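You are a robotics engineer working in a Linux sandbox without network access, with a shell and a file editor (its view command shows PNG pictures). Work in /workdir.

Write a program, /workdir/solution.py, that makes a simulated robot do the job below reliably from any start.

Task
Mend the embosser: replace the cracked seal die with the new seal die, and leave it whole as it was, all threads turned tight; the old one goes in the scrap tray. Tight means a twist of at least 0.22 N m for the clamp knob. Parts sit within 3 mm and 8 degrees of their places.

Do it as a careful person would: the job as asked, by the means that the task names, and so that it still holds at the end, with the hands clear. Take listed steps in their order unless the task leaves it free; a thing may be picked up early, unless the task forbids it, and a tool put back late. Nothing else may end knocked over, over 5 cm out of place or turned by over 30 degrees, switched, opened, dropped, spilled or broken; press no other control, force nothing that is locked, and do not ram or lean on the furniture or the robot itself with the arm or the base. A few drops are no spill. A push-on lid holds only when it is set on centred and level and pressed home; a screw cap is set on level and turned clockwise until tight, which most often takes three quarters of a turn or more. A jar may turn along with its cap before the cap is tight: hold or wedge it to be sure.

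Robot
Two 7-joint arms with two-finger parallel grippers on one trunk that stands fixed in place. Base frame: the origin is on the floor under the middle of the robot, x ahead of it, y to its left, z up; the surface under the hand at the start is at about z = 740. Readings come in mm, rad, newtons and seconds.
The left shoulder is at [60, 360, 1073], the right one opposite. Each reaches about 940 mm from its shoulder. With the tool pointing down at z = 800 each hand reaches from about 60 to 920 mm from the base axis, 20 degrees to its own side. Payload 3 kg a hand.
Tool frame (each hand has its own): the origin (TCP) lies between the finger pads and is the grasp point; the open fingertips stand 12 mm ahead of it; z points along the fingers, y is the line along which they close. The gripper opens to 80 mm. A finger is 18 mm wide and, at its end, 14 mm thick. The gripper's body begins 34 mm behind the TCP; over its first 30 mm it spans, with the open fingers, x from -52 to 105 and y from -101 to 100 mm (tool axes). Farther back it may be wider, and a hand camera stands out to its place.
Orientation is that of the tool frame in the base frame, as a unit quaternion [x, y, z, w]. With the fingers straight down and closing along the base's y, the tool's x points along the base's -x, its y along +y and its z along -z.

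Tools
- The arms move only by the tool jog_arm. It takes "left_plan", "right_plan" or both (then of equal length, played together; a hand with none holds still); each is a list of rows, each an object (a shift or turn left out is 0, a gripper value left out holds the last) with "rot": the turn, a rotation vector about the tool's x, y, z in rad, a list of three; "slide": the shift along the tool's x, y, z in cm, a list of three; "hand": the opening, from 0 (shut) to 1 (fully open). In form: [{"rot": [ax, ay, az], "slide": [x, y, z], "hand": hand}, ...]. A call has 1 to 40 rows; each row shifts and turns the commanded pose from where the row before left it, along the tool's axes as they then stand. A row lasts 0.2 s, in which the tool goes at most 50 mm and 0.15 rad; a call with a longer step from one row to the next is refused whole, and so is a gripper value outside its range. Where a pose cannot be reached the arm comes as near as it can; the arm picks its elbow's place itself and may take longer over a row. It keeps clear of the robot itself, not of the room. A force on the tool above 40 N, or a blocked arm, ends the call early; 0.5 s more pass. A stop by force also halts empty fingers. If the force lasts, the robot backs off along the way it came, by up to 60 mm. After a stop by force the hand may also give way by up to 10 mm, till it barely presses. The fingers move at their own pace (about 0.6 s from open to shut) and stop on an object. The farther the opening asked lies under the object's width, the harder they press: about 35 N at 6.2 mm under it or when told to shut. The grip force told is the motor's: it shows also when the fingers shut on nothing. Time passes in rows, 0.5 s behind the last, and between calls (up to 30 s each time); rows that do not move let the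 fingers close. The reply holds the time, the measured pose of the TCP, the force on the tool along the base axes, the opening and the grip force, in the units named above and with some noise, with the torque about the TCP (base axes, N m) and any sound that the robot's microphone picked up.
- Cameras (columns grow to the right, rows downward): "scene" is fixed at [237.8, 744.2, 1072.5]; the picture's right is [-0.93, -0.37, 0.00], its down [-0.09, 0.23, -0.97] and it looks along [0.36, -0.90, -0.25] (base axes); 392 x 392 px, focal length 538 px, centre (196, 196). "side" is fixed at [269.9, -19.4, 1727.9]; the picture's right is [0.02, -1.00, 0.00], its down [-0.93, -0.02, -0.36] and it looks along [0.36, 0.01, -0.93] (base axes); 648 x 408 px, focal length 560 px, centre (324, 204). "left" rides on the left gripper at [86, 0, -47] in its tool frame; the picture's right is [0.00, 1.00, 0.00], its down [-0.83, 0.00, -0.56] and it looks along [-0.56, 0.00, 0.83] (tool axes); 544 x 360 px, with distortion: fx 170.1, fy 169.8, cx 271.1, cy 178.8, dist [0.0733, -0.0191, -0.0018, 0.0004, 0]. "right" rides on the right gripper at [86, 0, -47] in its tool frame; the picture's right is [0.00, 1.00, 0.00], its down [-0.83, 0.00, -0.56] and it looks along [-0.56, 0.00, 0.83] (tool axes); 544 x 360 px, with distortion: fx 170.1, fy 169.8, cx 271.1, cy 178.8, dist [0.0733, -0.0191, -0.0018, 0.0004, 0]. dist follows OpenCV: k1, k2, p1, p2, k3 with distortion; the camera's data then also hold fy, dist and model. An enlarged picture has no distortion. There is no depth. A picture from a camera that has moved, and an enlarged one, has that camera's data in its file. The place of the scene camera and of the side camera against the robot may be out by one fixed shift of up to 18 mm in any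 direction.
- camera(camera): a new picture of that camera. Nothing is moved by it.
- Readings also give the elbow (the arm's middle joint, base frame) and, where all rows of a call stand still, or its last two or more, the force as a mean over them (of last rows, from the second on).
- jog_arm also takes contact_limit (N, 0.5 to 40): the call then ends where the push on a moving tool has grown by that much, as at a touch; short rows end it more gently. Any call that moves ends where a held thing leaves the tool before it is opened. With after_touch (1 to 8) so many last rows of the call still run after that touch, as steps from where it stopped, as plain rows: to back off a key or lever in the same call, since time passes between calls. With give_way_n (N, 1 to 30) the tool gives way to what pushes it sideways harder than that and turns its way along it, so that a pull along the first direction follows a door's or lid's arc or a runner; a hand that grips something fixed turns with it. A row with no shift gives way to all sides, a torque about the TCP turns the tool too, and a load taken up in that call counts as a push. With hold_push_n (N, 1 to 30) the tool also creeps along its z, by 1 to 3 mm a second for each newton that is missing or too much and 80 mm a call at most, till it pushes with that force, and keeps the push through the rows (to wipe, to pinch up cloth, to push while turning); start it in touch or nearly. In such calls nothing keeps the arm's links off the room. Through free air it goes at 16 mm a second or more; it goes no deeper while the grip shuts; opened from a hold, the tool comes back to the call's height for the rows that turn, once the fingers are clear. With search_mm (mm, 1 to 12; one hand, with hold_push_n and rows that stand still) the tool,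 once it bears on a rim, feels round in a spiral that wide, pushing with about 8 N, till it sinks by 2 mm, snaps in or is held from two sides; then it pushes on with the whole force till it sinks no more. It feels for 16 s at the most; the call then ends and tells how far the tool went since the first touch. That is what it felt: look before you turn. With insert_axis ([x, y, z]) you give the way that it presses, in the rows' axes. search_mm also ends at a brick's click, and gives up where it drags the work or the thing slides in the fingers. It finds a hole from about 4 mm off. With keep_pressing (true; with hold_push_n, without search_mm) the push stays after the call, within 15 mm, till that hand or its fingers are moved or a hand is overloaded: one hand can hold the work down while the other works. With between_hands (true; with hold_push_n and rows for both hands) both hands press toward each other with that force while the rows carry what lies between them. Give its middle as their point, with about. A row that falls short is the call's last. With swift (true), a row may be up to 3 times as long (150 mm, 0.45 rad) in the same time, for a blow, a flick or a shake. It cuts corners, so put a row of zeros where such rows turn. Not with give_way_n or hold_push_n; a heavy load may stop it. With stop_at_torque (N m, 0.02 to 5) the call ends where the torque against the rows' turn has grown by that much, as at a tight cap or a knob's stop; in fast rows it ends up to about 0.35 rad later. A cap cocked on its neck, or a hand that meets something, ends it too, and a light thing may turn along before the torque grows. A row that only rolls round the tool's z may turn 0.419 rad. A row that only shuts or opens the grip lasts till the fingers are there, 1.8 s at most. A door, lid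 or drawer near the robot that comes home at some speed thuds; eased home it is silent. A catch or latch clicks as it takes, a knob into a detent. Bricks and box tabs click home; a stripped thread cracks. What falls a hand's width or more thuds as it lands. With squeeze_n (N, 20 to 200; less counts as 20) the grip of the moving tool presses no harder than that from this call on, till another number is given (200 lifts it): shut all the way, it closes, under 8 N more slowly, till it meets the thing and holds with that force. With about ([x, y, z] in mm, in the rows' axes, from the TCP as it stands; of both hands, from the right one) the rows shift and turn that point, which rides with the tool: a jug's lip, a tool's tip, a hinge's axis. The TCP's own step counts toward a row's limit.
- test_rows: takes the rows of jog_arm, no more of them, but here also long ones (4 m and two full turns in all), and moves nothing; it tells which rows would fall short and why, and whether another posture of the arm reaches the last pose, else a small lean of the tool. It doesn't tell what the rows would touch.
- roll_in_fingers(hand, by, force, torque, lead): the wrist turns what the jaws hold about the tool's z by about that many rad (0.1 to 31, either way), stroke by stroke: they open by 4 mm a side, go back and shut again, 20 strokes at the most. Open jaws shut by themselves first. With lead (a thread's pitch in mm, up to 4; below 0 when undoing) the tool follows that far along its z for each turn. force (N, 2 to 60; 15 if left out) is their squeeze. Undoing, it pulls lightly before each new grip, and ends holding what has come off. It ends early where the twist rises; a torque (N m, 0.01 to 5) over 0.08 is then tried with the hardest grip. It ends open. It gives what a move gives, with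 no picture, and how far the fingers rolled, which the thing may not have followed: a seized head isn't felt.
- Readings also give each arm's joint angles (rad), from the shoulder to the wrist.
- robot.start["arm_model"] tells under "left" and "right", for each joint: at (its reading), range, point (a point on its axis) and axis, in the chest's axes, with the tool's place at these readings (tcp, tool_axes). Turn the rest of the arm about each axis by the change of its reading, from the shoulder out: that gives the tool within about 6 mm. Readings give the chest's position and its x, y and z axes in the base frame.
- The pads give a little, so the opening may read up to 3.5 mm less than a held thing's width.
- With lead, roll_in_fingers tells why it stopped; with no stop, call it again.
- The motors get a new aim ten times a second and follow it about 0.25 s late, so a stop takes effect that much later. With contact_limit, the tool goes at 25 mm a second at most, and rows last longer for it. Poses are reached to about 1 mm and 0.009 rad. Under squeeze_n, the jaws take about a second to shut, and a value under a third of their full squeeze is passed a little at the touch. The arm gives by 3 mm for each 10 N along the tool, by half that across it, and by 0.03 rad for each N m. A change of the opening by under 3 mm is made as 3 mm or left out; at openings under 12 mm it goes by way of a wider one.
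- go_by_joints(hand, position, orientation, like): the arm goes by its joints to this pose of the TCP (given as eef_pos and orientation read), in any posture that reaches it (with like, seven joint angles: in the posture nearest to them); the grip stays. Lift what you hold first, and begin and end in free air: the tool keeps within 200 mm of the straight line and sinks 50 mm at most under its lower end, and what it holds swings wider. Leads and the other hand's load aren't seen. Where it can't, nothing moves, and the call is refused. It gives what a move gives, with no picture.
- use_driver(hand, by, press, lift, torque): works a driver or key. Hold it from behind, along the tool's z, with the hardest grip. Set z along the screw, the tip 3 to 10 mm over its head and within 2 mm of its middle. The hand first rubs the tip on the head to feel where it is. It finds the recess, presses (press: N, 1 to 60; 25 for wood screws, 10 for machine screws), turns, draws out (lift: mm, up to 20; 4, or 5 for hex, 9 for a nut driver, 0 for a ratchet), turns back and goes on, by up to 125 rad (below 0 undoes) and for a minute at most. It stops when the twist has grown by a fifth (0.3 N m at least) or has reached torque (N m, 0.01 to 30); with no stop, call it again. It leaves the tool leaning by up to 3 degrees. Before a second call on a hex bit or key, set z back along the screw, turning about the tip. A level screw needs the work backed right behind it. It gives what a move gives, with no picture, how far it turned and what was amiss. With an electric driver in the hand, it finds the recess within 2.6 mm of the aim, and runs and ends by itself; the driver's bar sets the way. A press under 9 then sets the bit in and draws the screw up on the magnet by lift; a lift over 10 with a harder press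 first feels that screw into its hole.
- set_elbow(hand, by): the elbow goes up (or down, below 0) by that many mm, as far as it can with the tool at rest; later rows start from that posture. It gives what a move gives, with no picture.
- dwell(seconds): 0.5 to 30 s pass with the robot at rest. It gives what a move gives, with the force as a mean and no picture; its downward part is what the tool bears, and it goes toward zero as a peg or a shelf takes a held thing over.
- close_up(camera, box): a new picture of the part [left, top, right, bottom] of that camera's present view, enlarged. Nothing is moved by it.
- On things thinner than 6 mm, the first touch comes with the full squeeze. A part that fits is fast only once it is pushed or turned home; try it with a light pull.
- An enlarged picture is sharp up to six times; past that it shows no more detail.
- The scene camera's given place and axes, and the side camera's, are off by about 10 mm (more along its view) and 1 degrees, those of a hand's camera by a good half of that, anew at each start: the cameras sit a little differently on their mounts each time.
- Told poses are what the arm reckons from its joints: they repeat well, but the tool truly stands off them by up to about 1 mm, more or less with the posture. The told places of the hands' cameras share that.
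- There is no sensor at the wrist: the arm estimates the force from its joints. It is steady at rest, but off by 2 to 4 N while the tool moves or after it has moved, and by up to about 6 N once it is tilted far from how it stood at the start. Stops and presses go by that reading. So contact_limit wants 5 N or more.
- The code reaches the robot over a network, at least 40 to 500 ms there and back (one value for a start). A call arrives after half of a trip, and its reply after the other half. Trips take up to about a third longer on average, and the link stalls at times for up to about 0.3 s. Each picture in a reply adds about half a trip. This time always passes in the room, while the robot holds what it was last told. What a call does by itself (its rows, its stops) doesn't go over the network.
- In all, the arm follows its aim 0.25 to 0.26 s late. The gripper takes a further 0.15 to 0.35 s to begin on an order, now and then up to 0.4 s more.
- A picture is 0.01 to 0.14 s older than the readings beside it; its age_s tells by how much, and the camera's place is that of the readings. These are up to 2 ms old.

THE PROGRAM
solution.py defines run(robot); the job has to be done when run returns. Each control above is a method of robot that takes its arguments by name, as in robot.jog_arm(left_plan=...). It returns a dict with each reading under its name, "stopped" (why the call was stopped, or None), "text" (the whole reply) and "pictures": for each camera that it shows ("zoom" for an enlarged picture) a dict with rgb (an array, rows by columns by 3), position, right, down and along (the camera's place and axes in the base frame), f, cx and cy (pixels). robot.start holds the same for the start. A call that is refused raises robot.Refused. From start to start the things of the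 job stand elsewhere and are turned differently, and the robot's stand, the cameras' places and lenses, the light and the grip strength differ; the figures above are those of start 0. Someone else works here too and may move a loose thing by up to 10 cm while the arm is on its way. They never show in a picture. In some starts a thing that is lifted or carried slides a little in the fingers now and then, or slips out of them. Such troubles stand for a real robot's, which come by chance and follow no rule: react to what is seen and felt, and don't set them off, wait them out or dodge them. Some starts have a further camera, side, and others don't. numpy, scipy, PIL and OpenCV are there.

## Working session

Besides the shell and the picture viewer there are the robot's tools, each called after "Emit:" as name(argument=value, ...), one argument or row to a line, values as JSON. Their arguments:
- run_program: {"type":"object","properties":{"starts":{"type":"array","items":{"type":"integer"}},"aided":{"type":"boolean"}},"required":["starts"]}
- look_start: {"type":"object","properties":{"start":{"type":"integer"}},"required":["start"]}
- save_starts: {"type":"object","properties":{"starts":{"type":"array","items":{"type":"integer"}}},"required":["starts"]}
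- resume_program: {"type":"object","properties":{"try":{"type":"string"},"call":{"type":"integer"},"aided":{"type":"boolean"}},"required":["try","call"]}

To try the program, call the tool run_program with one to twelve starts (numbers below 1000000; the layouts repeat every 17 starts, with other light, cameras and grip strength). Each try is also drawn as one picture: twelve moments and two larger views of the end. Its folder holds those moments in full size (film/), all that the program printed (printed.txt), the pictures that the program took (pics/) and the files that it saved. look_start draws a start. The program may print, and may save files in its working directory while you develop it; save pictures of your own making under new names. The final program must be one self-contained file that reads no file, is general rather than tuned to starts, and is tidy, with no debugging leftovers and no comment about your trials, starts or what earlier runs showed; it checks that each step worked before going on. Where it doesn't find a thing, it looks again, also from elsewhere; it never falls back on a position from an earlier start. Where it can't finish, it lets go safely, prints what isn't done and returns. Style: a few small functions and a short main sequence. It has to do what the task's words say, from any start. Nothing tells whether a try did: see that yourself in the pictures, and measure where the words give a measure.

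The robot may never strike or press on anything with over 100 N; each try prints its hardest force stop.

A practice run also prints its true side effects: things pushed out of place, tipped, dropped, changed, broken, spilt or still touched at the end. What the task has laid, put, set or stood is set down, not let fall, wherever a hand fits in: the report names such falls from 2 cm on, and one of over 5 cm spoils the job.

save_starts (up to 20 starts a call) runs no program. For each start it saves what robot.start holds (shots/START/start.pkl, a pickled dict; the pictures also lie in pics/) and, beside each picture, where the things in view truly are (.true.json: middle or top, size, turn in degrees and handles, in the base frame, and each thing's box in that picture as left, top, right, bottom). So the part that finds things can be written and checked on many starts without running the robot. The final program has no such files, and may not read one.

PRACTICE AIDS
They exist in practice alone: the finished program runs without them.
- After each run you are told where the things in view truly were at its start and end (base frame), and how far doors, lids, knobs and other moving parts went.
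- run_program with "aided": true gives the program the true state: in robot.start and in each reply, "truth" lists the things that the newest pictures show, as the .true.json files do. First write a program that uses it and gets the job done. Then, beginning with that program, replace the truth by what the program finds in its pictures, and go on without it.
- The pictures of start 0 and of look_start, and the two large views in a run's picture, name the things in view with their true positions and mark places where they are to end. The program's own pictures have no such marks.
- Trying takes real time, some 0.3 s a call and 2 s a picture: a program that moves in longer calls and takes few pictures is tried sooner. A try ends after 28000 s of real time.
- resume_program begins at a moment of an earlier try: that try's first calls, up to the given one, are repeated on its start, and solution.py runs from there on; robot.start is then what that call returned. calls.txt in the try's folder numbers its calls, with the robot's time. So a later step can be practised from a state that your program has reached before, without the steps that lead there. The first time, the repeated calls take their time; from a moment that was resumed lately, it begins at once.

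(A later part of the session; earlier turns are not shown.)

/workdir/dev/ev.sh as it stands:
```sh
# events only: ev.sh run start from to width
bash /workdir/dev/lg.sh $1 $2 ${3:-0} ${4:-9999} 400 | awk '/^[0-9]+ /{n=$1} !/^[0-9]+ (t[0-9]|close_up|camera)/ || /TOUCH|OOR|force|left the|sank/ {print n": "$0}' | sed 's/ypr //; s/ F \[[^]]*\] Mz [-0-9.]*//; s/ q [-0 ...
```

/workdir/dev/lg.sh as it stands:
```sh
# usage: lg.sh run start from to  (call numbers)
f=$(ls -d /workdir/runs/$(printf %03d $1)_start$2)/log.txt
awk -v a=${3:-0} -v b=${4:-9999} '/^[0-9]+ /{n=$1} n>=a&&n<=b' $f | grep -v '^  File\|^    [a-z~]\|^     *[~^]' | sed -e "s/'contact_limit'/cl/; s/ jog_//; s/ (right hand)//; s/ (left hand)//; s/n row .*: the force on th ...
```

```bash
cd /workdir && bash dev/ev.sh 25 0 0 9999 200 | grep -v 'engraving' | cut -c1-200 | head -120
```

```text
1:  spot base 7 [0.89] base at [633.9 -39.7 740. ] [0. 0. 0.] ERR [ 3.9 10.3 0. ] 0.0 0.8s
1:  spot tray 7 [0.93] tray at [624.8 235.7 740. ] [0. 0. 0.] ERR [-0.2 5.7 0. ] 0.0 0.1s
1:  spot new die 7 [0.9] new die at [ 592.4 -165.5 740. ] [30. 0. 0.] ERR [ 3.3 12.2 0. ] 178.0 0.1s
2:  route knob table -> table right grip w35 grasp yaw 180 lean 0 goal [500. 80. 740.] yaw -0 lean 0 0.2s
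5:  spot base 7 [0.78] base at [634. -51.8 740. ] [0. 0. 0.] ERR [ 4. -1.8 0. ] 0.0 0.8s
12:  spot new die 7 [0.31 0.32 0.32 0.82 0.97] new die at [ 590.2 -177.6 740. ] [-150. 0. 0.] ERR [1. 0. 0.] -2.0 0.1s
12:  spot tray 0 [0] 0.0s
12:  calibrate right [] base at [629.8 -50.2 740. ] [ 0.2 -0. 0. ] ERR [-0.2 -0.2 -0. ] 0.2 [-1.2 1. -2.8] [-0.22 0.11 -0.05] 2.1s
12:  route knob table -> table right grip w35 grasp yaw 180 lean 0 goal [500. 80. 740.] yaw 0 lean 0 0.1s
17: 17 roll t94 r {'by': -31 'lead': -1.25 'force': 30} [670.1 -50.1 851.5] yaw -118 op 53.9 0.1 ['fingers rolled: -13.282' 'strokes: 6']
18: 18 roll t157 r {'by': -31 'lead': -1.25 'force': 30} [669.8 -49.7 854.0] yaw -117 op 53.9 0.1 ['fingers rolled: -12.566' 'strokes: 5']
19: 19 roll t221 r {'by': -31 'lead': -1.25 'force': 30} [670.1 -49.5 855.9] yaw -117 op 53.0 0.1 ['fingers rolled: -12.566' 'strokes: 5']
20: 20 roll t239 r {'by': -31 'lead': -1.25 'force': 30} [669.3 -49.8 861.8] yaw -117 op 35.0 28.3 it has come off its thread and is still held ['fingers rolled: -3.142' 'strokes: 2']
22:  route knob table -> table right grip w35 grasp yaw 180 lean 0 goal [500. 80. 740.] yaw 0 lean 0 0.1s
26: !!!!! TEST DROP knob [595. 7. 811.] lean 0
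27: >>> Trying again: test drop of the knob
31:  spot knob 35 [0.82] knob at [529.7 92.4 749.6] [165. 57.3 0. ] MID [518.5 96. 758.2] lean 57 TRUE [520.0 96.0 756.0] yaw 72.0 tilt 51 (n31) 4.9s
33:  spot knob 35 [0.82] knob at [528.2 101.6 749.6] [-150. 57.3 0. ] MID [517.9 94.7 758.2] lean 57 TRUE [520.0 96.0 756.0] yaw 72.0 tilt 51 (n33) 5.9s
39:  examine True [0.89 0.88 0.88 0.88 0.88 0.87 0.87 0.87 'of 35'] knob at [529.3 96.1 748. ] [-125. 34.5 40.7] MID [518.5 96.4 757.4] lean 51 TRUE [520.0 96.0 756.0] yaw 72.0 tilt 51 (n39) 2.7s
39:  route knob table -> table right grip w35 grasp yaw 135 lean 22 goal [440. 110. 740.] yaw 0 lean 0 0.4s
39:  route knob table -> table right grip w35 grasp yaw 135 lean 22 goal [440. 110. 740.] yaw 0 lean 0 0.3s
43:  measure True [0.74] knob at [529.2 95.8 748. ] [-126.1 34.5 40.7] MID [518.3 96.4 757.4] lean 51 TRUE [520.0 96.0 756.0] yaw 72.0 tilt 51 (n43) 0.1s
47:  route knob table -> table right grip w35 grasp yaw 135 lean 22 goal [440. 110. 740.] yaw 0 lean 0 0.1s
51:  load [1.0 1.0 1.0] EXPECT knob at [438.9 110.3 759.9] [0.7 0.2 0.5] ERR [-0.1 -0.7 -0.1] 0.2 
51:  FIT knob at [440. 110.4 760.3] [1.2 0.2 0.5] ERR [ 1. -0.6 0.3] 0.7
56:  measure True [0.91] knob at [439.5 110.8 740. ] [-0. -0. -0.] ERR [ 0.5 -0.2 0. ] 0.5 0.1s
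56:  route head table -> table right grip w28 grasp yaw 180 lean 0 goal [441. -40. 740.] yaw 0 lean 0 0.1s
56:  route head table -> table right grip w28 grasp yaw 180 lean 0 goal [441. -40. 740.] yaw 0 lean 0 0.1s
64:  route head table -> table right grip w28 grasp yaw 180 lean 0 goal [441. -40. 740.] yaw 0 lean 0 0.1s
69: !!!!! TEST DROP head [488. -44. 863.] lean 20
70: >>> Trying again: test drop of the head
73:  spot head 21 [0.75] head at [425.2 58.3 759.9] [ 90. 0. -90.] MID [384.8 57.1 759.8] lean 90 TRUE [400.0 60.0 760.0] yaw 169.0 tilt 93 (n73) 7.8s
75:  spot head 21 [0.75] head at [432. 61.4 781.9] [ 90. 0. -90.] MID [391.5 60.2 781.8] lean 90 TRUE [400.0 60.0 760.0] yaw 169.0 tilt 93 (n75) 5.6s
81:  examine False [0.67 0.67 0.67 0.67 0.5 0.28 0.26 0.26 'of 21'] head at [432. 61.4 781.9] [ 90. 0. -90.] MID [391.5 60.2 781.8] lean 90 TRUE [400.0 60.0 760.0] yaw 169.0 tilt 93 (n81) 2.9s
83:  spot head 21 [0.89] head at [425.7 60.4 759.9] [ 90. 0. -90.] MID [385.3 59.2 759.8] lean 90 TRUE [400.0 60.0 760.0] yaw 169.0 tilt 93 (n83) 6.8s
89:  examine True [0.77 0.77 0.77 0.31 0.25 0.24 0.22 0.21 'of 21'] head at [425.1 60.2 761.1] [ 90.7 0.9 -93.8] MID [385.8 59. 760.3] lean 94 TRUE [400.0 60.0 760.0] yaw 169.0 tilt 93 (n89) 3.2s
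89:  route head table -> table right grip w25 grasp yaw -0 lean 90 goal [ 531. -440. 760.] yaw 0 lean 90 0.2s
90: 90 set_ t377 r {'by': 300} [412.1 81.0 861.0] yaw -142 op 42.0 0.1 ['right OOR: row 1']
90:  route head table -> table right grip w25 grasp yaw -0 lean 90 goal [ 531. -440. 760.] yaw 0 lean 90 0.1s
93:  measure True [0.74] head at [425.3 60.1 761.1] [ 90.6 0.9 -93.8] MID [385.9 59. 760.3] lean 94 TRUE [400.0 60.0 760.0] yaw 169.0 tilt 93 (n93) 0.1s
97:  route head table -> table right grip w25 grasp yaw 176 lean 90 goal [ 531. -440. 760.] yaw 0 lean 90 0.1s
101:  load [0.79 0.8 0.79] EXPECT head at [ 531.7 -439.4 780.5] [ 0.4 -0.1 -90.2] MID [ 530.5 -399.3 780.3] lean 90 TRUE [532.0 -415.0 781.0] yaw -137.0 tilt 90 (n101) 
101:  FIT head at [ 531.3 -440.7 780.7] [ 0.5 -0.4 -90. ] MID [ 530.1 -400.7 780.2] lean 90 TRUE [532.0 -415.0 781.0] yaw -137.0 tilt 90 (n101)
103: 103 t398 r 3 {cl: 6} [536.3 -404.8 765.4] yaw -0 op 27.9 35.3 TOUCH 
107:  spot head 21 [0.89] head at [ 533. -440.7 759.9] [ 0. 0. -90.] MID [ 531.8 -400.3 759.8] lean 90 TRUE [532.0 -414.0 760.0] yaw 78.0 tilt 93 (n107) 4.1s
113:  examine True [0.81 0.81 0.81 0.8 0.3 0.25 0.23 0.21 'of 21'] head at [ 532.3 -439.9 761.3] [ -0.2 0.7 -94.3] MID [ 531.3 -400.1 760.1] lean 94 TRUE [532.0 -414.0 760.0] yaw 78.0 tilt 93 (n113) 3
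113:  route head table -> table right grip w25 grasp yaw -0 lean 90 goal [ 570. -399. 760.] yaw 90 lean 90 0.1s
113:  route head table -> table right grip w25 grasp yaw -0 lean 90 goal [ 557. -416. 760.] yaw 45 lean 90 0.1s
116:  measure True [0.78] head at [ 532.2 -440.1 761.3] [ -0.4 0.7 -94.3] MID [ 531.3 -400.3 760.1] lean 94 TRUE [532.0 -414.0 760.0] yaw 78.0 tilt 93 (n116) 0.1s
120:  route head table -> table right grip w25 grasp yaw -147 lean 90 goal [ 557. -416. 760.] yaw 45 lean 90 0.1s
124:  load [0.83 0.83 0.83] EXPECT head at [ 556.8 -415.5 779.5] [ 45.5 0.2 -90. ] MID [ 529.8 -399.7 779.5] lean 90 TRUE [539.0 -399.0 780.0] yaw 0.0 tilt 90 (n124) 
124:  FIT head at [ 556.7 -417.1 780.2] [ 45.2 0.3 -89.9] MID [ 529.8 -401.2 780.3] lean 90 TRUE [539.0 -399.0 780.0] yaw 0.0 tilt 90 (n124)
126: 126 t439 r 3 {cl: 6} [535.9 -385.8 764.4] yaw 45 op 27.9 35.1 TOUCH 
130:  spot head 21 [0.89] head at [ 557.5 -414.3 759.9] [ 45. -0. -90.] MID [ 530.7 -398.4 759.8] lean 90 TRUE [539.0 -396.0 760.0] yaw 123.0 tilt 93 (n130) 2.8s
136:  examine True [0.77 0.77 0.77 0.77 0.33 0.28 0.28 0.23 'of 21'] head at [ 557.3 -414. 761.3] [ 45.1 1. -93.7] MID [ 530.7 -397.8 760.6] lean 94 TRUE [539.0 -396.0 760.0] yaw 123.0 tilt 93 (n136) 
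136:  route head table -> table right grip w25 grasp yaw -0 lean 90 goal [ 527. -416. 760.] yaw 45 lean 90 0.1s
136:  route head table -> table right grip w25 grasp yaw -0 lean 90 goal [ 570. -399. 760.] yaw 90 lean 90 0.1s
139:  measure True [0.78] head at [ 557.4 -414.3 761.3] [ 44.9 1. -93.7] MID [ 530.8 -398.1 760.6] lean 94 TRUE [539.0 -396.0 760.0] yaw 123.0 tilt 93 (n139) 0.1s
143:  route head table -> table right grip w25 grasp yaw -142 lean 90 goal [ 529. -360. 760.] yaw -180 lean 90 0.1s
147:  load [0.78 0.78 0.79] EXPECT head at [ 528.5 -359.8 779.5] [-179.4 0.3 -89.9] MID [ 529.7 -399.7 779.6] lean 90 TRUE [528.0 -385.0 779.0] yaw 83.0 tilt 89 (n147) 
147:  FIT head at [ 528.6 -358.8 779.2] [-1.797e+02 -1.000e-01 -8.970e+01] MID [ 529.8 -398.9 779. ] lean 90 TRUE [528.0 -385.0 779.0] yaw 83.0 tilt 89 (n147)
149: 149 t480 r 3 {cl: 6} [525.0 -395.5 764.3] yaw 180 op 27.9 34.7 TOUCH 
153:  spot head 21 [0.81] head at [ 529.9 -357.8 759.9] [180. 0. -90.] MID [ 531. -398.3 759.8] lean 90 TRUE [529.0 -386.0 760.0] yaw -103.0 tilt 93 (n153) 4.1s
159:  examine True [0.81 0.81 0.8 0.33 0.33 0.32 0.28 0.28 'of 21'] head at [ 528.8 -360.8 761.2] [179.6 0.7 -93.5] MID [ 529.8 -400.8 760.5] lean 93 TRUE [529.0 -386.0 760.0] yaw -103.0 tilt 93 (n159
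162:  measure True [0.72] head at [ 528.8 -361. 761.2] [179.5 0.7 -93.5] MID [ 529.7 -401. 760.5] lean 93 TRUE [529.0 -386.0 760.0] yaw -103.0 tilt 93 (n162) 0.1s
177:  spot head 21 [0.82] head at [ 524.2 -319.4 740. ] [180. 0. 0.] ERR [ 0.2 -0.4 0. ] 1.0 3.9s
183:  examine True [0.92 0.92 0.92 0.53 0.49 0.3 0.3 0.28 'of 21'] head at [ 524.5 -318.8 740.2] [ 1.789e+02 1.000e-01 -1.000e-01] ERR [0.5 0.2 0.2] -0.1 3.3s
183:  route head table -> table right grip w28 grasp yaw 180 lean 0 goal [ 591. -341. 740.] yaw 135 lean 0 0.1s
183:  route head table -> table right grip w28 grasp yaw 180 lean 0 goal [439. -39. 740.] yaw -45 lean 0 0.1s
186:  measure True [0.9] head at [ 524.4 -318.8 740.2] [ 1.788e+02 1.000e-01 -1.000e-01] ERR [0.4 0.2 0.2] -0.2 0.1s
190:  route head table -> table right grip w28 grasp yaw 180 lean 0 goal [439. -71. 740.] yaw 45 lean 0 0.1s
194:  load [0.8 0.69 0.79] EXPECT head at [439.3 -71.2 760.2] [45.6 -0. 0. ] ERR [ 0.3 -0.2 0.2] 0.6 
194:  FIT head at [439.1 -71.2 760.4] [45.4 0.1 -0. ] ERR [ 0.1 -0.2 0.4] 0.4
199:  measure True [0.87] head at [439.7 -72. 740. ] [45.3 -0. -0. ] ERR [-0.3 0. 0. ] 0.3 0.1s
199:  route old die tray -> tray left grip w41 grasp yaw -0 lean 0 goal [625. 236. 744.] yaw -30 lean 0 0.3s
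210:  spot new die 0 [0.1 0.14 0.15 0.81 0] 0.0s
210:  spot tray 7 [0.8] tray at [624.2 233.2 740. ] [0. 0. 0.] ERR [-0.8 3.2 0. ] 0.0 0.2s
210:  calibrate left [] base at [630.3 -50.3 740. ] [ 0.3 -0. 0. ] ERR [ 0.3 -0.3 -0. ] 0.3 [-7.2 -0.2 -5.9] [ 0.04 -0.06 0.14] 1.1s
212:  spot tray 7 [0.94] tray at [627.3 229.8 740. ] [0. 0. 0.] ERR [ 2.3 -0.2 0. ] 0.0 0.3s
213:  measure True [0.97 0.97 0.97] tray at [625.3 229.8 740. ] [ 0.3 0. -0. ] ERR [ 0.3 -0.2 0. ] 0.3 0.1s
213:  route old die tray -> tray left grip w41 grasp yaw -0 lean 0 goal [625. 230. 744.] yaw -30 lean 0 0.1s
219:  route old die tray -> tray left grip w41 grasp yaw -0 lean 0 goal [625. 230. 744.] yaw -150 lean 0 0.0s
223: !!!!! TEST DROP old die [603. 85. 834.] lean 12
224: >>> Trying again: test drop of the old die
228:  spot old die 21 [0.88] old die at [614.7 83.7 755.8] [150. -90. 0.] MID [621.3 79.9 758.2] lean 90 TRUE [619.0 80.0 759.0] yaw -117.0 tilt 90 (n228) 0.4s
234:  examine True [0.84 0.83 0.82 0.8 0.79 0.79 0.79 0.72 'of 21'] old die at [626.6 78.8 760.4] [-115.3 52.6 90.5] MID [619.8 82.2 760.3] lean 90 TRUE [619.0 80.0 759.0] yaw -117.0 tilt 90 (n234) 1.
234:  route old die tray -> table right grip w41 grasp yaw -30 lean 75 goal [ 522. -400. 760.] yaw 0 lean 75 1.6s
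237: 237 set_ t643 r {'by': 300} [559.8 -500.1 979.6] yaw 0 op 38.9 0.1 ['right OOR: row 1']
239:  spot tray 7 [0.96] tray at [624.9 229.2 740. ] [0. 0. 0.] ERR [-0.1 -0.8 0. ] 0.0 0.2s
240:  measure True [0.68 0.68 0.68] tray at [626.3 229.6 740. ] [ 0.2 0. -0. ] ERR [ 1.3 -0.4 -0. ] 0.2 0.1s
240:  route old die tray -> table right grip w41 grasp yaw -30 lean 75 goal [ 522. -400. 760.] yaw 0 lean 75 1.0s
244:  measure True [0.88] old die at [626.5 78.1 760.4] [-116.1 52.6 90.5] MID [619.7 81.6 760.3] lean 90 TRUE [619.0 80.0 759.0] yaw -117.0 tilt 90 (n244) 0.1s
248:  route old die tray -> table right grip w41 grasp yaw -30 lean 75 goal [ 522. -400. 760.] yaw 0 lean 75 0.1s
252:  load [0.8 0.74 0.95 0.79 0.72 0.94 0.8 0.73 0.91] EXPECT old die at [ 521.7 -399.6 779.6] [-0.1 75.2 -0.1] MID [ 529.6 -399.7 779.2] lean 75 TRUE [531.0 -399.0 779.0] yaw 93.0 tilt 105 (n252) 
252:  FIT old die at [ 522.8 -399.4 778.9] [31.5 72.7 30.2] MID [ 530.6 -399.4 779.1] lean 75 TRUE [531.0 -399.0 779.0] yaw 93.0 tilt 105 (n252)
258:  spot old die 21 [0.84] old die at [ 529. -401.2 755.8] [180. -90. 0.] MID [ 536.6 -401.2 758.2] lean 90 TRUE [535.0 -400.0 758.0] yaw 90.0 tilt 90 (n258) 0.4s
264:  examine True [0.83 0.82 0.81 0.8 0.78 0.78 0.77 0.76 'of 21'] old die at [ 542.7 -400.3 759.9] [ 88.3 84.5 -91.9] MID [ 535.1 -400.2 757.8] lean 90 TRUE [535.0 -400.0 758.0] yaw 90.0 tilt 90 (n2
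264:  route old die tray -> table right grip w41 grasp yaw -0 lean 90 goal [ 525. -405. 761.] yaw 45 lean 90 0.5s
265: 265 set_ t695 r {'by': 300} [568.1 -412.4 858.0] yaw 161 op 52.1 0.1 ['right OOR: row 1']
267:  spot tray 7 [0.81] tray at [620.7 226.4 740. ] [15. 0. 0.] ERR [-4.3 -3.6 0. ] 15.0 0.3s
268:  measure True [0.99 0.99 0.99] tray at [625.2 229.8 740. ] [ 0.1 -0. -0. ] ERR [ 0.2 -0.2 0. ] 0.1 0.1s
268:  route old die tray -> table right grip w41 grasp yaw 180 lean 90 goal [ 522. -400. 761.] yaw 0 lean 90 0.5s
272:  measure True [0.94] old die at [ 542.8 -400.1 759.9] [ 88.5 84.5 -91.9] MID [ 535.2 -400.1 757.8] lean 90 TRUE [535.0 -400.0 758.0] yaw 90.0 tilt 90 (n272) 0.1s
276:  route old die tray -> table right grip w41 grasp yaw -180 lean 90 goal [ 530. -408. 761.] yaw 90 lean 90 0.1s
280:  load [0.92 0.74 0.73 0.92 0.73 0.74 0.92 0.74 0.73] EXPECT old die at [ 529.4 -407.7 780.9] [ -30. 89.7 -120. ] MID [ 529.4 -400.1 778.5] lean 90 TRUE [529.0 -400.0 780.0] yaw 0.0 tilt 90 (n280)
280:  FIT old die at [ 529.5 -407.3 781.7] [ -27.8 89.6 -117.6] MID [ 529.5 -399.7 779.3] lean 90 TRUE [529.0 -400.0 780.0] yaw 0.0 tilt 90 (n280)
286:  spot old die 21 [0.83] old die at [ 528.1 -408. 755.8] [-90. -90. 0.] MID [ 528.1 -400.4 758.2] lean 90 TRUE [529.0 -400.0 758.0] yaw 0.0 tilt 90 (n286) 0.4s
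292:  examine True [0.94 0.94 0.94 0.94 0.94 0.93 0.93 0.7 'of 21'] old die at [ 528.5 -392.5 759.9] [-1.4 84.9 88.6] MID [ 528.5 -400.1 757.9] lean 90 TRUE [529.0 -400.0 758.0] yaw 0.0 tilt 90 (n292)
292:  route old die tray -> table right grip w41 grasp yaw 180 lean 68 goal [ 534. -400. 745.] yaw -180 lean 15 0.3s
293: 293 set_ t740 r {'by': 300} [560.6 -409.7 858.1] yaw 164 op 51.7 0.0 ['right OOR: row 1']
295:  spot tray 7 [0.81] tray at [620.8 227.9 740. ] [15. 0. 0.] ERR [-4.2 -2.1 0. ] 15.0 0.3s
296:  measure True [0.99 0.99 0.99] tray at [625.2 229.9 740. ] [ 0.1 -0. -0. ] ERR [ 0.2 -0.1 0. ] 0.1 0.1s
296:  route old die tray -> table right grip w41 grasp yaw 180 lean 60 goal [ 500. -396. 745.] yaw -90 lean 15 0.4s
300:  measure True [0.85] old die at [ 528.3 -392.1 759.9] [-0.8 84.9 88.6] MID [ 528.4 -399.7 757.9] lean 90 TRUE [529.0 -400.0 758.0] yaw 0.0 tilt 90 (n300) 0.1s
304:  route old die tray -> table right grip w41 grasp yaw -180 lean 60 goal [ 530. -396. 745.] yaw -90 lean 15 0.1s
308:  load [1.0 1.0 1.0 1.0 1.0 1.0 1.0 1.0 1.0] EXPECT old die at [ 529.7 -395.7 764.8] [-89.8 14.9 -0.2] MID [ 529.7 -400. 771.5] lean 15 TRUE [530.0 -399.0 772.0] yaw 1.0 tilt 165 (n308) 
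308:  FIT old die at [ 529.6 -395.3 764.9] [-89.2 14.9 -0.2] MID [ 529.7 -399.5 771.7] lean 15 TRUE [530.0 -399.0 772.0] yaw 1.0 tilt 165 (n308)
314:  spot old die 21 [0.93] old die at [ 528.8 -393.8 740. ] [-120. 0. 0.] MID [ 528.7 -394.3 747.6] lean 0 TRUE [528.0 -397.0 748.0] yaw -1.0 tilt 180 (n314) 0.5s
320:  examine True [0.97 0.96 0.96 0.96 0.63 0.63 0.62 0.6 'of 21'] old die at [ 527.7 -394.8 739.8] [-90.4 -0. 0.5] MID [ 527.6 -397.2 747.4] lean 0 TRUE [528.0 -397.0 748.0] yaw -1.0 tilt 180 (n320)
320:  route old die tray -> tray right grip w41 grasp yaw 180 lean 8 goal [625. 230. 744.] yaw 30 lean 0 0.9s
```

```bash
cd /workdir && bash dev/ev.sh 25 3 0 9999 200 | grep -v 'engraving\|FIT\|tray at' | awk '/TEST DROP old die/{p=1} p' | cut -c1-190 | head -90
```

```text
149: !!!!! TEST DROP old die [664. 82. 857.] lean 45
150: >>> Trying again: test drop of the old die
154:  spot old die 21 [1.0] old die at [687.4 10. 740. ] [-90. 0. 0.] MID [687.4 7.6 747.6] lean 0 TRUE [676.0 18.0 772.0] yaw 175.0 tilt 11 (n154) 0.8s
156:  spot old die 21 [1.0] old die at [683.4 19.2 740. ] [-90. 0. 0.] MID [683.4 16.7 747.6] lean 0 TRUE [676.0 18.0 772.0] yaw 175.0 tilt 11 (n156) 0.8s
162:  examine True [0.6 0.45 0.44 0.44 0.44 0.4 0.4 0.39 'of 21'] old die at [675.5 25. 766.3] [-106.2 46.3 -18. ] MID [676.2 17.9 770.2] lean 49 TRUE [676.0 18.0 772.0] yaw 175.0 tilt 11 (n
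162: >>> Trying again: the old die cannot be reached
165:  spot old die 21 [1.0] old die at [670.5 29.8 755.8] [ 90. -90. 0.] MID [670.5 22.2 758.2] lean 90 TRUE [676.0 18.0 772.0] yaw 175.0 tilt 11 (n165) 0.8s
171:  examine False [0.47 0.47 0.43 0.42 0.42 0.41 0.41 0.4 'of 21'] old die at [670.5 29.8 755.8] [ 90. -90. 0.] MID [670.5 22.2 758.2] lean 90 TRUE [676.0 18.0 772.0] yaw 175.0 tilt 11 (n1
173:  spot old die 21 [1.0] old die at [686.8 22.4 755.8] [ 60. -90. 0.] MID [683. 15.9 758.2] lean 90 TRUE [676.0 18.0 772.0] yaw 175.0 tilt 11 (n173) 0.8s
179:  examine True [0.59 0.47 0.45 0.44 0.4 0.39 0.39 0.38 'of 21'] old die at [674.9 24.8 766.9] [-107.1 47. -21.6] MID [675.9 17.5 770.7] lean 51 TRUE [676.0 18.0 772.0] yaw 175.0 tilt 11 
179: >>> Trying again: the old die cannot be reached
182:  spot old die 21 [1.0] old die at [676.1 23.3 755.8] [ 60. -90. 0.] MID [672.3 16.7 758.2] lean 90 TRUE [676.0 18.0 772.0] yaw 175.0 tilt 11 (n182) 0.6s
188:  examine True [0.59 0.53 0.47 0.46 0.46 0.45 0.44 0.42 'of 21'] old die at [677.5 25.5 778.6] [-89.4 -38.9 169. ] MID [676.1 19.3 773.7] lean 140 TRUE [676.0 18.0 772.0] yaw 175.0 tilt 
188: >>> Trying again: the old die cannot be reached
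191:  measure False [0.38] old die at [677.5 25.5 778.6] [-89.4 -38.9 169. ] MID [676.1 19.3 773.7] lean 140 TRUE [676.0 18.0 772.0] yaw 175.0 tilt 11 (n191) 0.1s
193:  spot old die 21 [1.0] old die at [685.8 23.8 755.8] [ 60. -90. 0.] MID [682. 17.2 758.2] lean 90 TRUE [676.0 18.0 772.0] yaw 175.0 tilt 11 (n193) 0.8s
199:  examine True [0.64 0.52 0.5 0.5 0.49 0.49 0.47 0.47 'of 21'] old die at [674.3 14.5 777.3] [ -92.2 40.5 -170.6] MID [675.7 18. 770.5] lean 139 TRUE [676.0 18.0 772.0] yaw 175.0 tilt 11
200:  in_tray False
202:  spot old die 21 [1.0] old die at [670.3 29.6 755.8] [ 90. -90. 0.] MID [670.3 22. 758.2] lean 90 TRUE [676.0 18.0 772.0] yaw 175.0 tilt 11 (n202) 0.8s
208:  examine False [0.48 0.43 0.43 0.43 0.4 0.39 0.39 0.38 'of 21'] old die at [670.3 29.6 755.8] [ 90. -90. 0.] MID [670.3 22. 758.2] lean 90 TRUE [676.0 18.0 772.0] yaw 175.0 tilt 11 (n20
210:  spot old die 21 [1.0] old die at [686.3 24. 755.8] [ 60. -90. 0.] MID [682.5 17.4 758.2] lean 90 TRUE [676.0 18.0 772.0] yaw 175.0 tilt 11 (n210) 0.7s
216:  examine True [0.64 0.64 0.51 0.46 0.45 0.44 0.41 0.4 'of 21'] old die at [676.5 14.1 776.9] [-102.7 42.6 168.3] MID [676.1 17.9 770.4] lean 136 TRUE [676.0 18.0 772.0] yaw 175.0 tilt 1
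216:  route old die tray -> table left grip w41 grasp yaw 150 lean 105 goal [477. 200. 764.] yaw -180 lean 105 0.4s
219:  route old die tray -> table left grip w41 grasp yaw 150 lean 105 goal [ 495. -345. 764.] yaw 45 lean 105 0.3s
222:  measure True [0.53] old die at [679. 13.4 776.9] [-81.1 42.6 168.3] MID [676.8 17.2 770.4] lean 136 TRUE [676.0 18.0 772.0] yaw 175.0 tilt 11 (n222) 0.1s
224: 224 t576 l 8 {cl: 7} [669.3 22.1 783.5] yaw -51 op 52.2 0.0 iTOUCH 
225: >>> Trying again: the fingers did not close on the old die
228:  measure False [0.15] old die at [679. 13.4 776.9] [-81.1 42.6 168.3] MID [676.8 17.2 770.4] lean 136 TRUE [680.0 22.0 778.0] yaw 128.0 tilt 90 (n228) 0.1s
230:  spot old die 21 [0.97] old die at [676.2 13. 755.8] [-150. -90. 0.] MID [682.7 16.8 758.2] lean 90 TRUE [680.0 22.0 778.0] yaw 128.0 tilt 90 (n230) 0.7s
236:  examine True [0.98 0.98 0.98 0.98 0.97 0.97 0.97 0.71 'of 21'] old die at [685.7 26.2 775.5] [-64.6 -88. 104. ] MID [679.8 21.3 777.7] lean 90 TRUE [680.0 22.0 778.0] yaw 128.0 tilt 90
237:  in_tray False
239:  spot old die 21 [0.95] old die at [667.1 18.7 755.8] [-150. -90. 0.] MID [673.7 22.5 758.2] lean 90 TRUE [680.0 22.0 778.0] yaw 128.0 tilt 90 (n239) 0.6s
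245:  examine True [0.66 0.66 0.65 0.64 0.64 0.63 0.61 0.56 'of 21'] old die at [682.5 24.2 775.1] [ 37.6 -78. 1.7] MID [676.7 19.4 779. ] lean 78 TRUE [680.0 22.0 778.0] yaw 128.0 tilt 90 (
245:  route old die tray -> table right grip w41 grasp yaw 15 lean 52 goal [ 560. -370. 744.] yaw 90 lean 15 0.3s
250:  route old die tray -> table right grip w41 grasp yaw 15 lean 52 goal [ 560. -370. 744.] yaw -0 lean 15 0.2s
253:  measure True [0.8] old die at [685.1 24.2 775.1] [ 29.3 -78. 1.7] MID [678.7 20.4 779. ] lean 78 TRUE [680.0 22.0 778.0] yaw 128.0 tilt 90 (n253) 0.1s
257:  route old die tray -> table right grip w41 grasp yaw 15 lean 53 goal [ 531. -371. 744.] yaw -45 lean 15 0.1s
259: 259 t637 r 17 [536.9 -372.0 869.3] yaw -31 op 30.9 0.0 stopped in row 17: the held thing left the tool ['heard: thud']
259: >>> Trying again: the old die slipped out of the fingers
263:  spot old die 21 [0.82] old die at [ 618.3 -412.7 740. ] [-120. 0. 0.] ERR [ 0.5 0.6 -0. ] 15.0 0.3s
265:  spot old die 21 [0.95] old die at [ 619.6 -414.6 740. ] [-150. 0. 0.] ERR [ 1.8 -1.4 0. ] -15.0 0.3s
271:  examine True [0.97 0.97 0.96 0.63 0.63 0.61 0.61 0.53 'of 21'] old die at [ 617.8 -413.5 739.5] [-135.4 -0.2 0.3] ERR [ 0.1 -0.2 -0.5] -0.4 1.9s
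274:  spot tray 0 [0.62] 0.5s
280:  in_tray False
280:  route old die tray -> table right grip w41 grasp yaw 180 lean 0 goal [500. 142. 740.] yaw -90 lean 0 0.7s
285:  spot old die 7 [0.89] old die at [ 618.6 -413.3 740. ] [-120. 0. 0.] ERR [ 0.8 -0.1 -0. ] 15.0 0.1s
286:  measure True [0.96 0.7 0.68 0.59 0.72 0.6 0.63 0.95] old die at [ 617.7 -413.7 740. ] [-135.4 -0. -0. ] ERR [-0. -0.5 -0. ] -0.4 0.2s
286:  route old die tray -> table right grip w41 grasp yaw 180 lean 0 goal [502. 110. 740.] yaw 180 lean 0 0.7s
290:  measure True [0.99] old die at [ 617.8 -413.2 740. ] [-135.3 0. 0. ] ERR [ 0. -0. 0.] -0.3 0.1s
294:  route old die tray -> table right grip w41 grasp yaw -180 lean 0 goal [530. 200. 740.] yaw 45 lean 0 0.1s
296: 296 t691 r 25 [598.6 -282.3 819.9] yaw 83 op 31.3 0.0 stopped in row 6: the held thing left the tool 
296: >>> Trying again: the old die slipped out of the fingers
300:  spot old die 21 [0.95] old die at [ 601.7 -311.3 740. ] [60. 0. 0.] MID [ 601.7 -310.8 747.6] lean 0 TRUE [603.0 -309.0 748.0] yaw 141.0 tilt 180 (n300) 0.8s
306:  examine True [0.97 0.97 0.96 0.61 0.6 0.54 0.54 0.5 'of 21'] old die at [ 601.6 -311. 739.8] [51.2 0.3 0.1] MID [ 601.6 -310.9 747.3] lean 0 TRUE [603.0 -309.0 748.0] yaw 141.0 tilt 18
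309:  spot tray 0 [0.57] 0.5s
315:  in_tray False
315:  route old die tray -> tray left grip w36 grasp yaw 90 lean 30 goal [678. 280. 744.] yaw -90 lean 0 0.6s
322:  spot old die 7 [0.88] old die at [ 601.5 -310.9 740. ] [60. 0. 0.] MID [ 601.6 -310.4 747.6] lean 0 TRUE [603.0 -309.0 748.0] yaw 141.0 tilt 180 (n322) 0.1s
323:  measure True [1.0 0.7 0.57 0.6 0.62 0.64 0.56 1.0] old die at [ 601.5 -311. 740. ] [51.9 -0. 0. ] MID [ 601.5 -311. 747.6] lean 0 TRUE [603.0 -309.0 748.0] yaw 141.0 tilt 180 (n323) 0.
323:  route old die tray -> tray left grip w36 grasp yaw 90 lean 30 goal [676. 279. 744.] yaw -90 lean 0 0.1s
325: 325 t750 l 31 [568.1 -241.2 848.0] yaw -42 op 47.8 0.0 ['left OOR: row 7 (row 7: the arm is stretched; short by 3.0 mm and 0.105 rad)']
326: 326 set_ t750 l {'by': 300} [567.8 -241.9 849.2] yaw -42 op 47.8 0.0 ['left OOR: row 1']
327: 327 t751 l 25 [567.3 -241.1 848.0] yaw -44 op 47.8 0.0 ['left OOR: row 1 (row 1: the arm is stretched; short by 3.0 mm and 0.087 rad)']
328: 328 set_ t752 l {'by': 300} [567.2 -241.2 848.2] yaw -44 op 47.8 0.1 ['left OOR: row 1']
328: >>> Trying again: the arm stopped short of its goal
331:  measure True [0.99] old die at [ 602.1 -311.1 740. ] [52. -0. 0.] MID [ 602.1 -311. 747.6] lean 0 TRUE [603.0 -309.0 748.0] yaw 141.0 tilt 180 (n331) 0.1s
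335:  in_tray False
335:  route old die tray -> tray left grip w36 grasp yaw 90 lean 30 goal [675. 279. 744.] yaw -90 lean 0 0.7s
340:  spot old die 7 [0.86] old die at [ 604.8 -310.3 740. ] [-120. 0. 0.] MID [ 604.8 -310.8 747.6] lean 0 TRUE [603.0 -309.0 748.0] yaw 141.0 tilt 180 (n340) 0.0s
341:  measure True [0.62 0.58 0.58 1.0 0.99 0.71 0.6 0.64] old die at [ 601.8 -311.3 740. ] [50.9 0. 0. ] MID [ 601.8 -311.3 747.6] lean 0 TRUE [603.0 -309.0 748.0] yaw 141.0 tilt 180 (n341)
341:  route old die tray -> tray left grip w36 grasp yaw 90 lean 30 goal [675. 279. 744.] yaw -90 lean 0 0.1s
343: 343 t772 l 26 [551.9 -255.5 849.0] yaw -78 op 47.8 0.1 ['left OOR: row 6 (row 6: the arm is stretched; short by 5.0 mm and 0.122 rad)']
344: 344 set_ t772 l {'by': 300} [551.9 -255.6 849.1] yaw -78 op 47.8 0.0 ['left OOR: row 1']
345: 345 t773 l 21 [552.0 -255.8 848.2] yaw -81 op 47.8 0.0 ['left OOR: row 1 (row 1: the arm is stretched; short by 3.0 mm and 0.052 rad)']
346: 346 set_ t774 l {'by': 300} [551.7 -255.7 848.0] yaw -81 op 47.8 0.0 ['left OOR: row 1']
346: >>> Trying again: the arm stopped short of its goal
349:  measure True [0.97] old die at [ 601.8 -311. 740. ] [50.5 -0. 0. ] MID [ 601.8 -311. 747.6] lean 0 TRUE [603.0 -309.0 748.0] yaw 141.0 tilt 180 (n349) 0.1s
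353:  in_tray False
353:  route old die tray -> tray left grip w36 grasp yaw 90 lean 30 goal [675. 279. 744.] yaw -90 lean 0 0.7s
358:  spot old die 7 [0.89] old die at [ 601.5 -313.1 740. ] [60. 0. 0.] MID [ 601.5 -312.6 747.6] lean 0 TRUE [603.0 -309.0 748.0] yaw 141.0 tilt 180 (n358) 0.1s
359:  measure True [0.97 0.97 0.59 0.71 0.7 0.59 0.68 0.96] old die at [ 601.1 -311. 740. ] [51.4 -0. 0. ] MID [ 601. -310.9 747.6] lean 0 TRUE [603.0 -309.0 748.0] yaw 141.0 tilt 180 (n359)
359:  route old die tray -> tray left grip w36 grasp yaw 90 lean 30 goal [675. 279. 744.] yaw -90 lean 0 0.1s
363:  measure True [1.0] old die at [ 601. -310.8 740. ] [51.1 -0. 0. ] MID [ 600.9 -310.8 747.6] lean 0 TRUE [603.0 -309.0 748.0] yaw 141.0 tilt 180 (n363) 0.1s
367:  route old die tray -> tray left grip w36 grasp yaw 90 lean 30 goal [675. 279. 744.] yaw -90 lean 0 0.0s
372:  load [0.92 0.89 0.96 0.69 0.66 0.7 0.93 0.88 0.92] EXPECT old die at [675.4 280.1 787.9] [-89.8 0.2 0.2] MID [675.4 277.7 795.5] lean 0 TRUE [679.0 277.0 792.0] yaw 0.0 tilt 175 (n372)
378:  spot old die 21 [0.95] old die at [673.8 273.9 755.8] [-90. -90. 0.] MID [673.8 281.5 758.2] lean 90 TRUE [674.0 277.0 752.0] yaw -3.0 tilt 180 (n378) 0.4s
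384:  examine True [0.94 0.94 0.62 0.59 0.58 0.58 0.57 0.55 'of 21'] old die at [674.2 279.2 743.9] [-93.4 -0.6 -0.2] MID [674.2 277.1 751.5] lean 1 TRUE [674.0 277.0 752.0] yaw -3.0 tilt 18
384:  route old die tray -> tray left grip w41 grasp yaw -15 lean 0 goal [675. 280. 744.] yaw 0 lean 0 0.2s
387:  route old die tray -> tray left grip w41 grasp yaw -0 lean 0 goal [675. 279. 744.] yaw -30 lean 0 0.1s
391:  measure True [0.92] old die at [673.8 279.1 743.9] [-93.5 -0.6 -0.2] MID [673.8 277. 751.5] lean 1 TRUE [674.0 277.0 752.0] yaw -3.0 tilt 180 (n391) 0.1s
```

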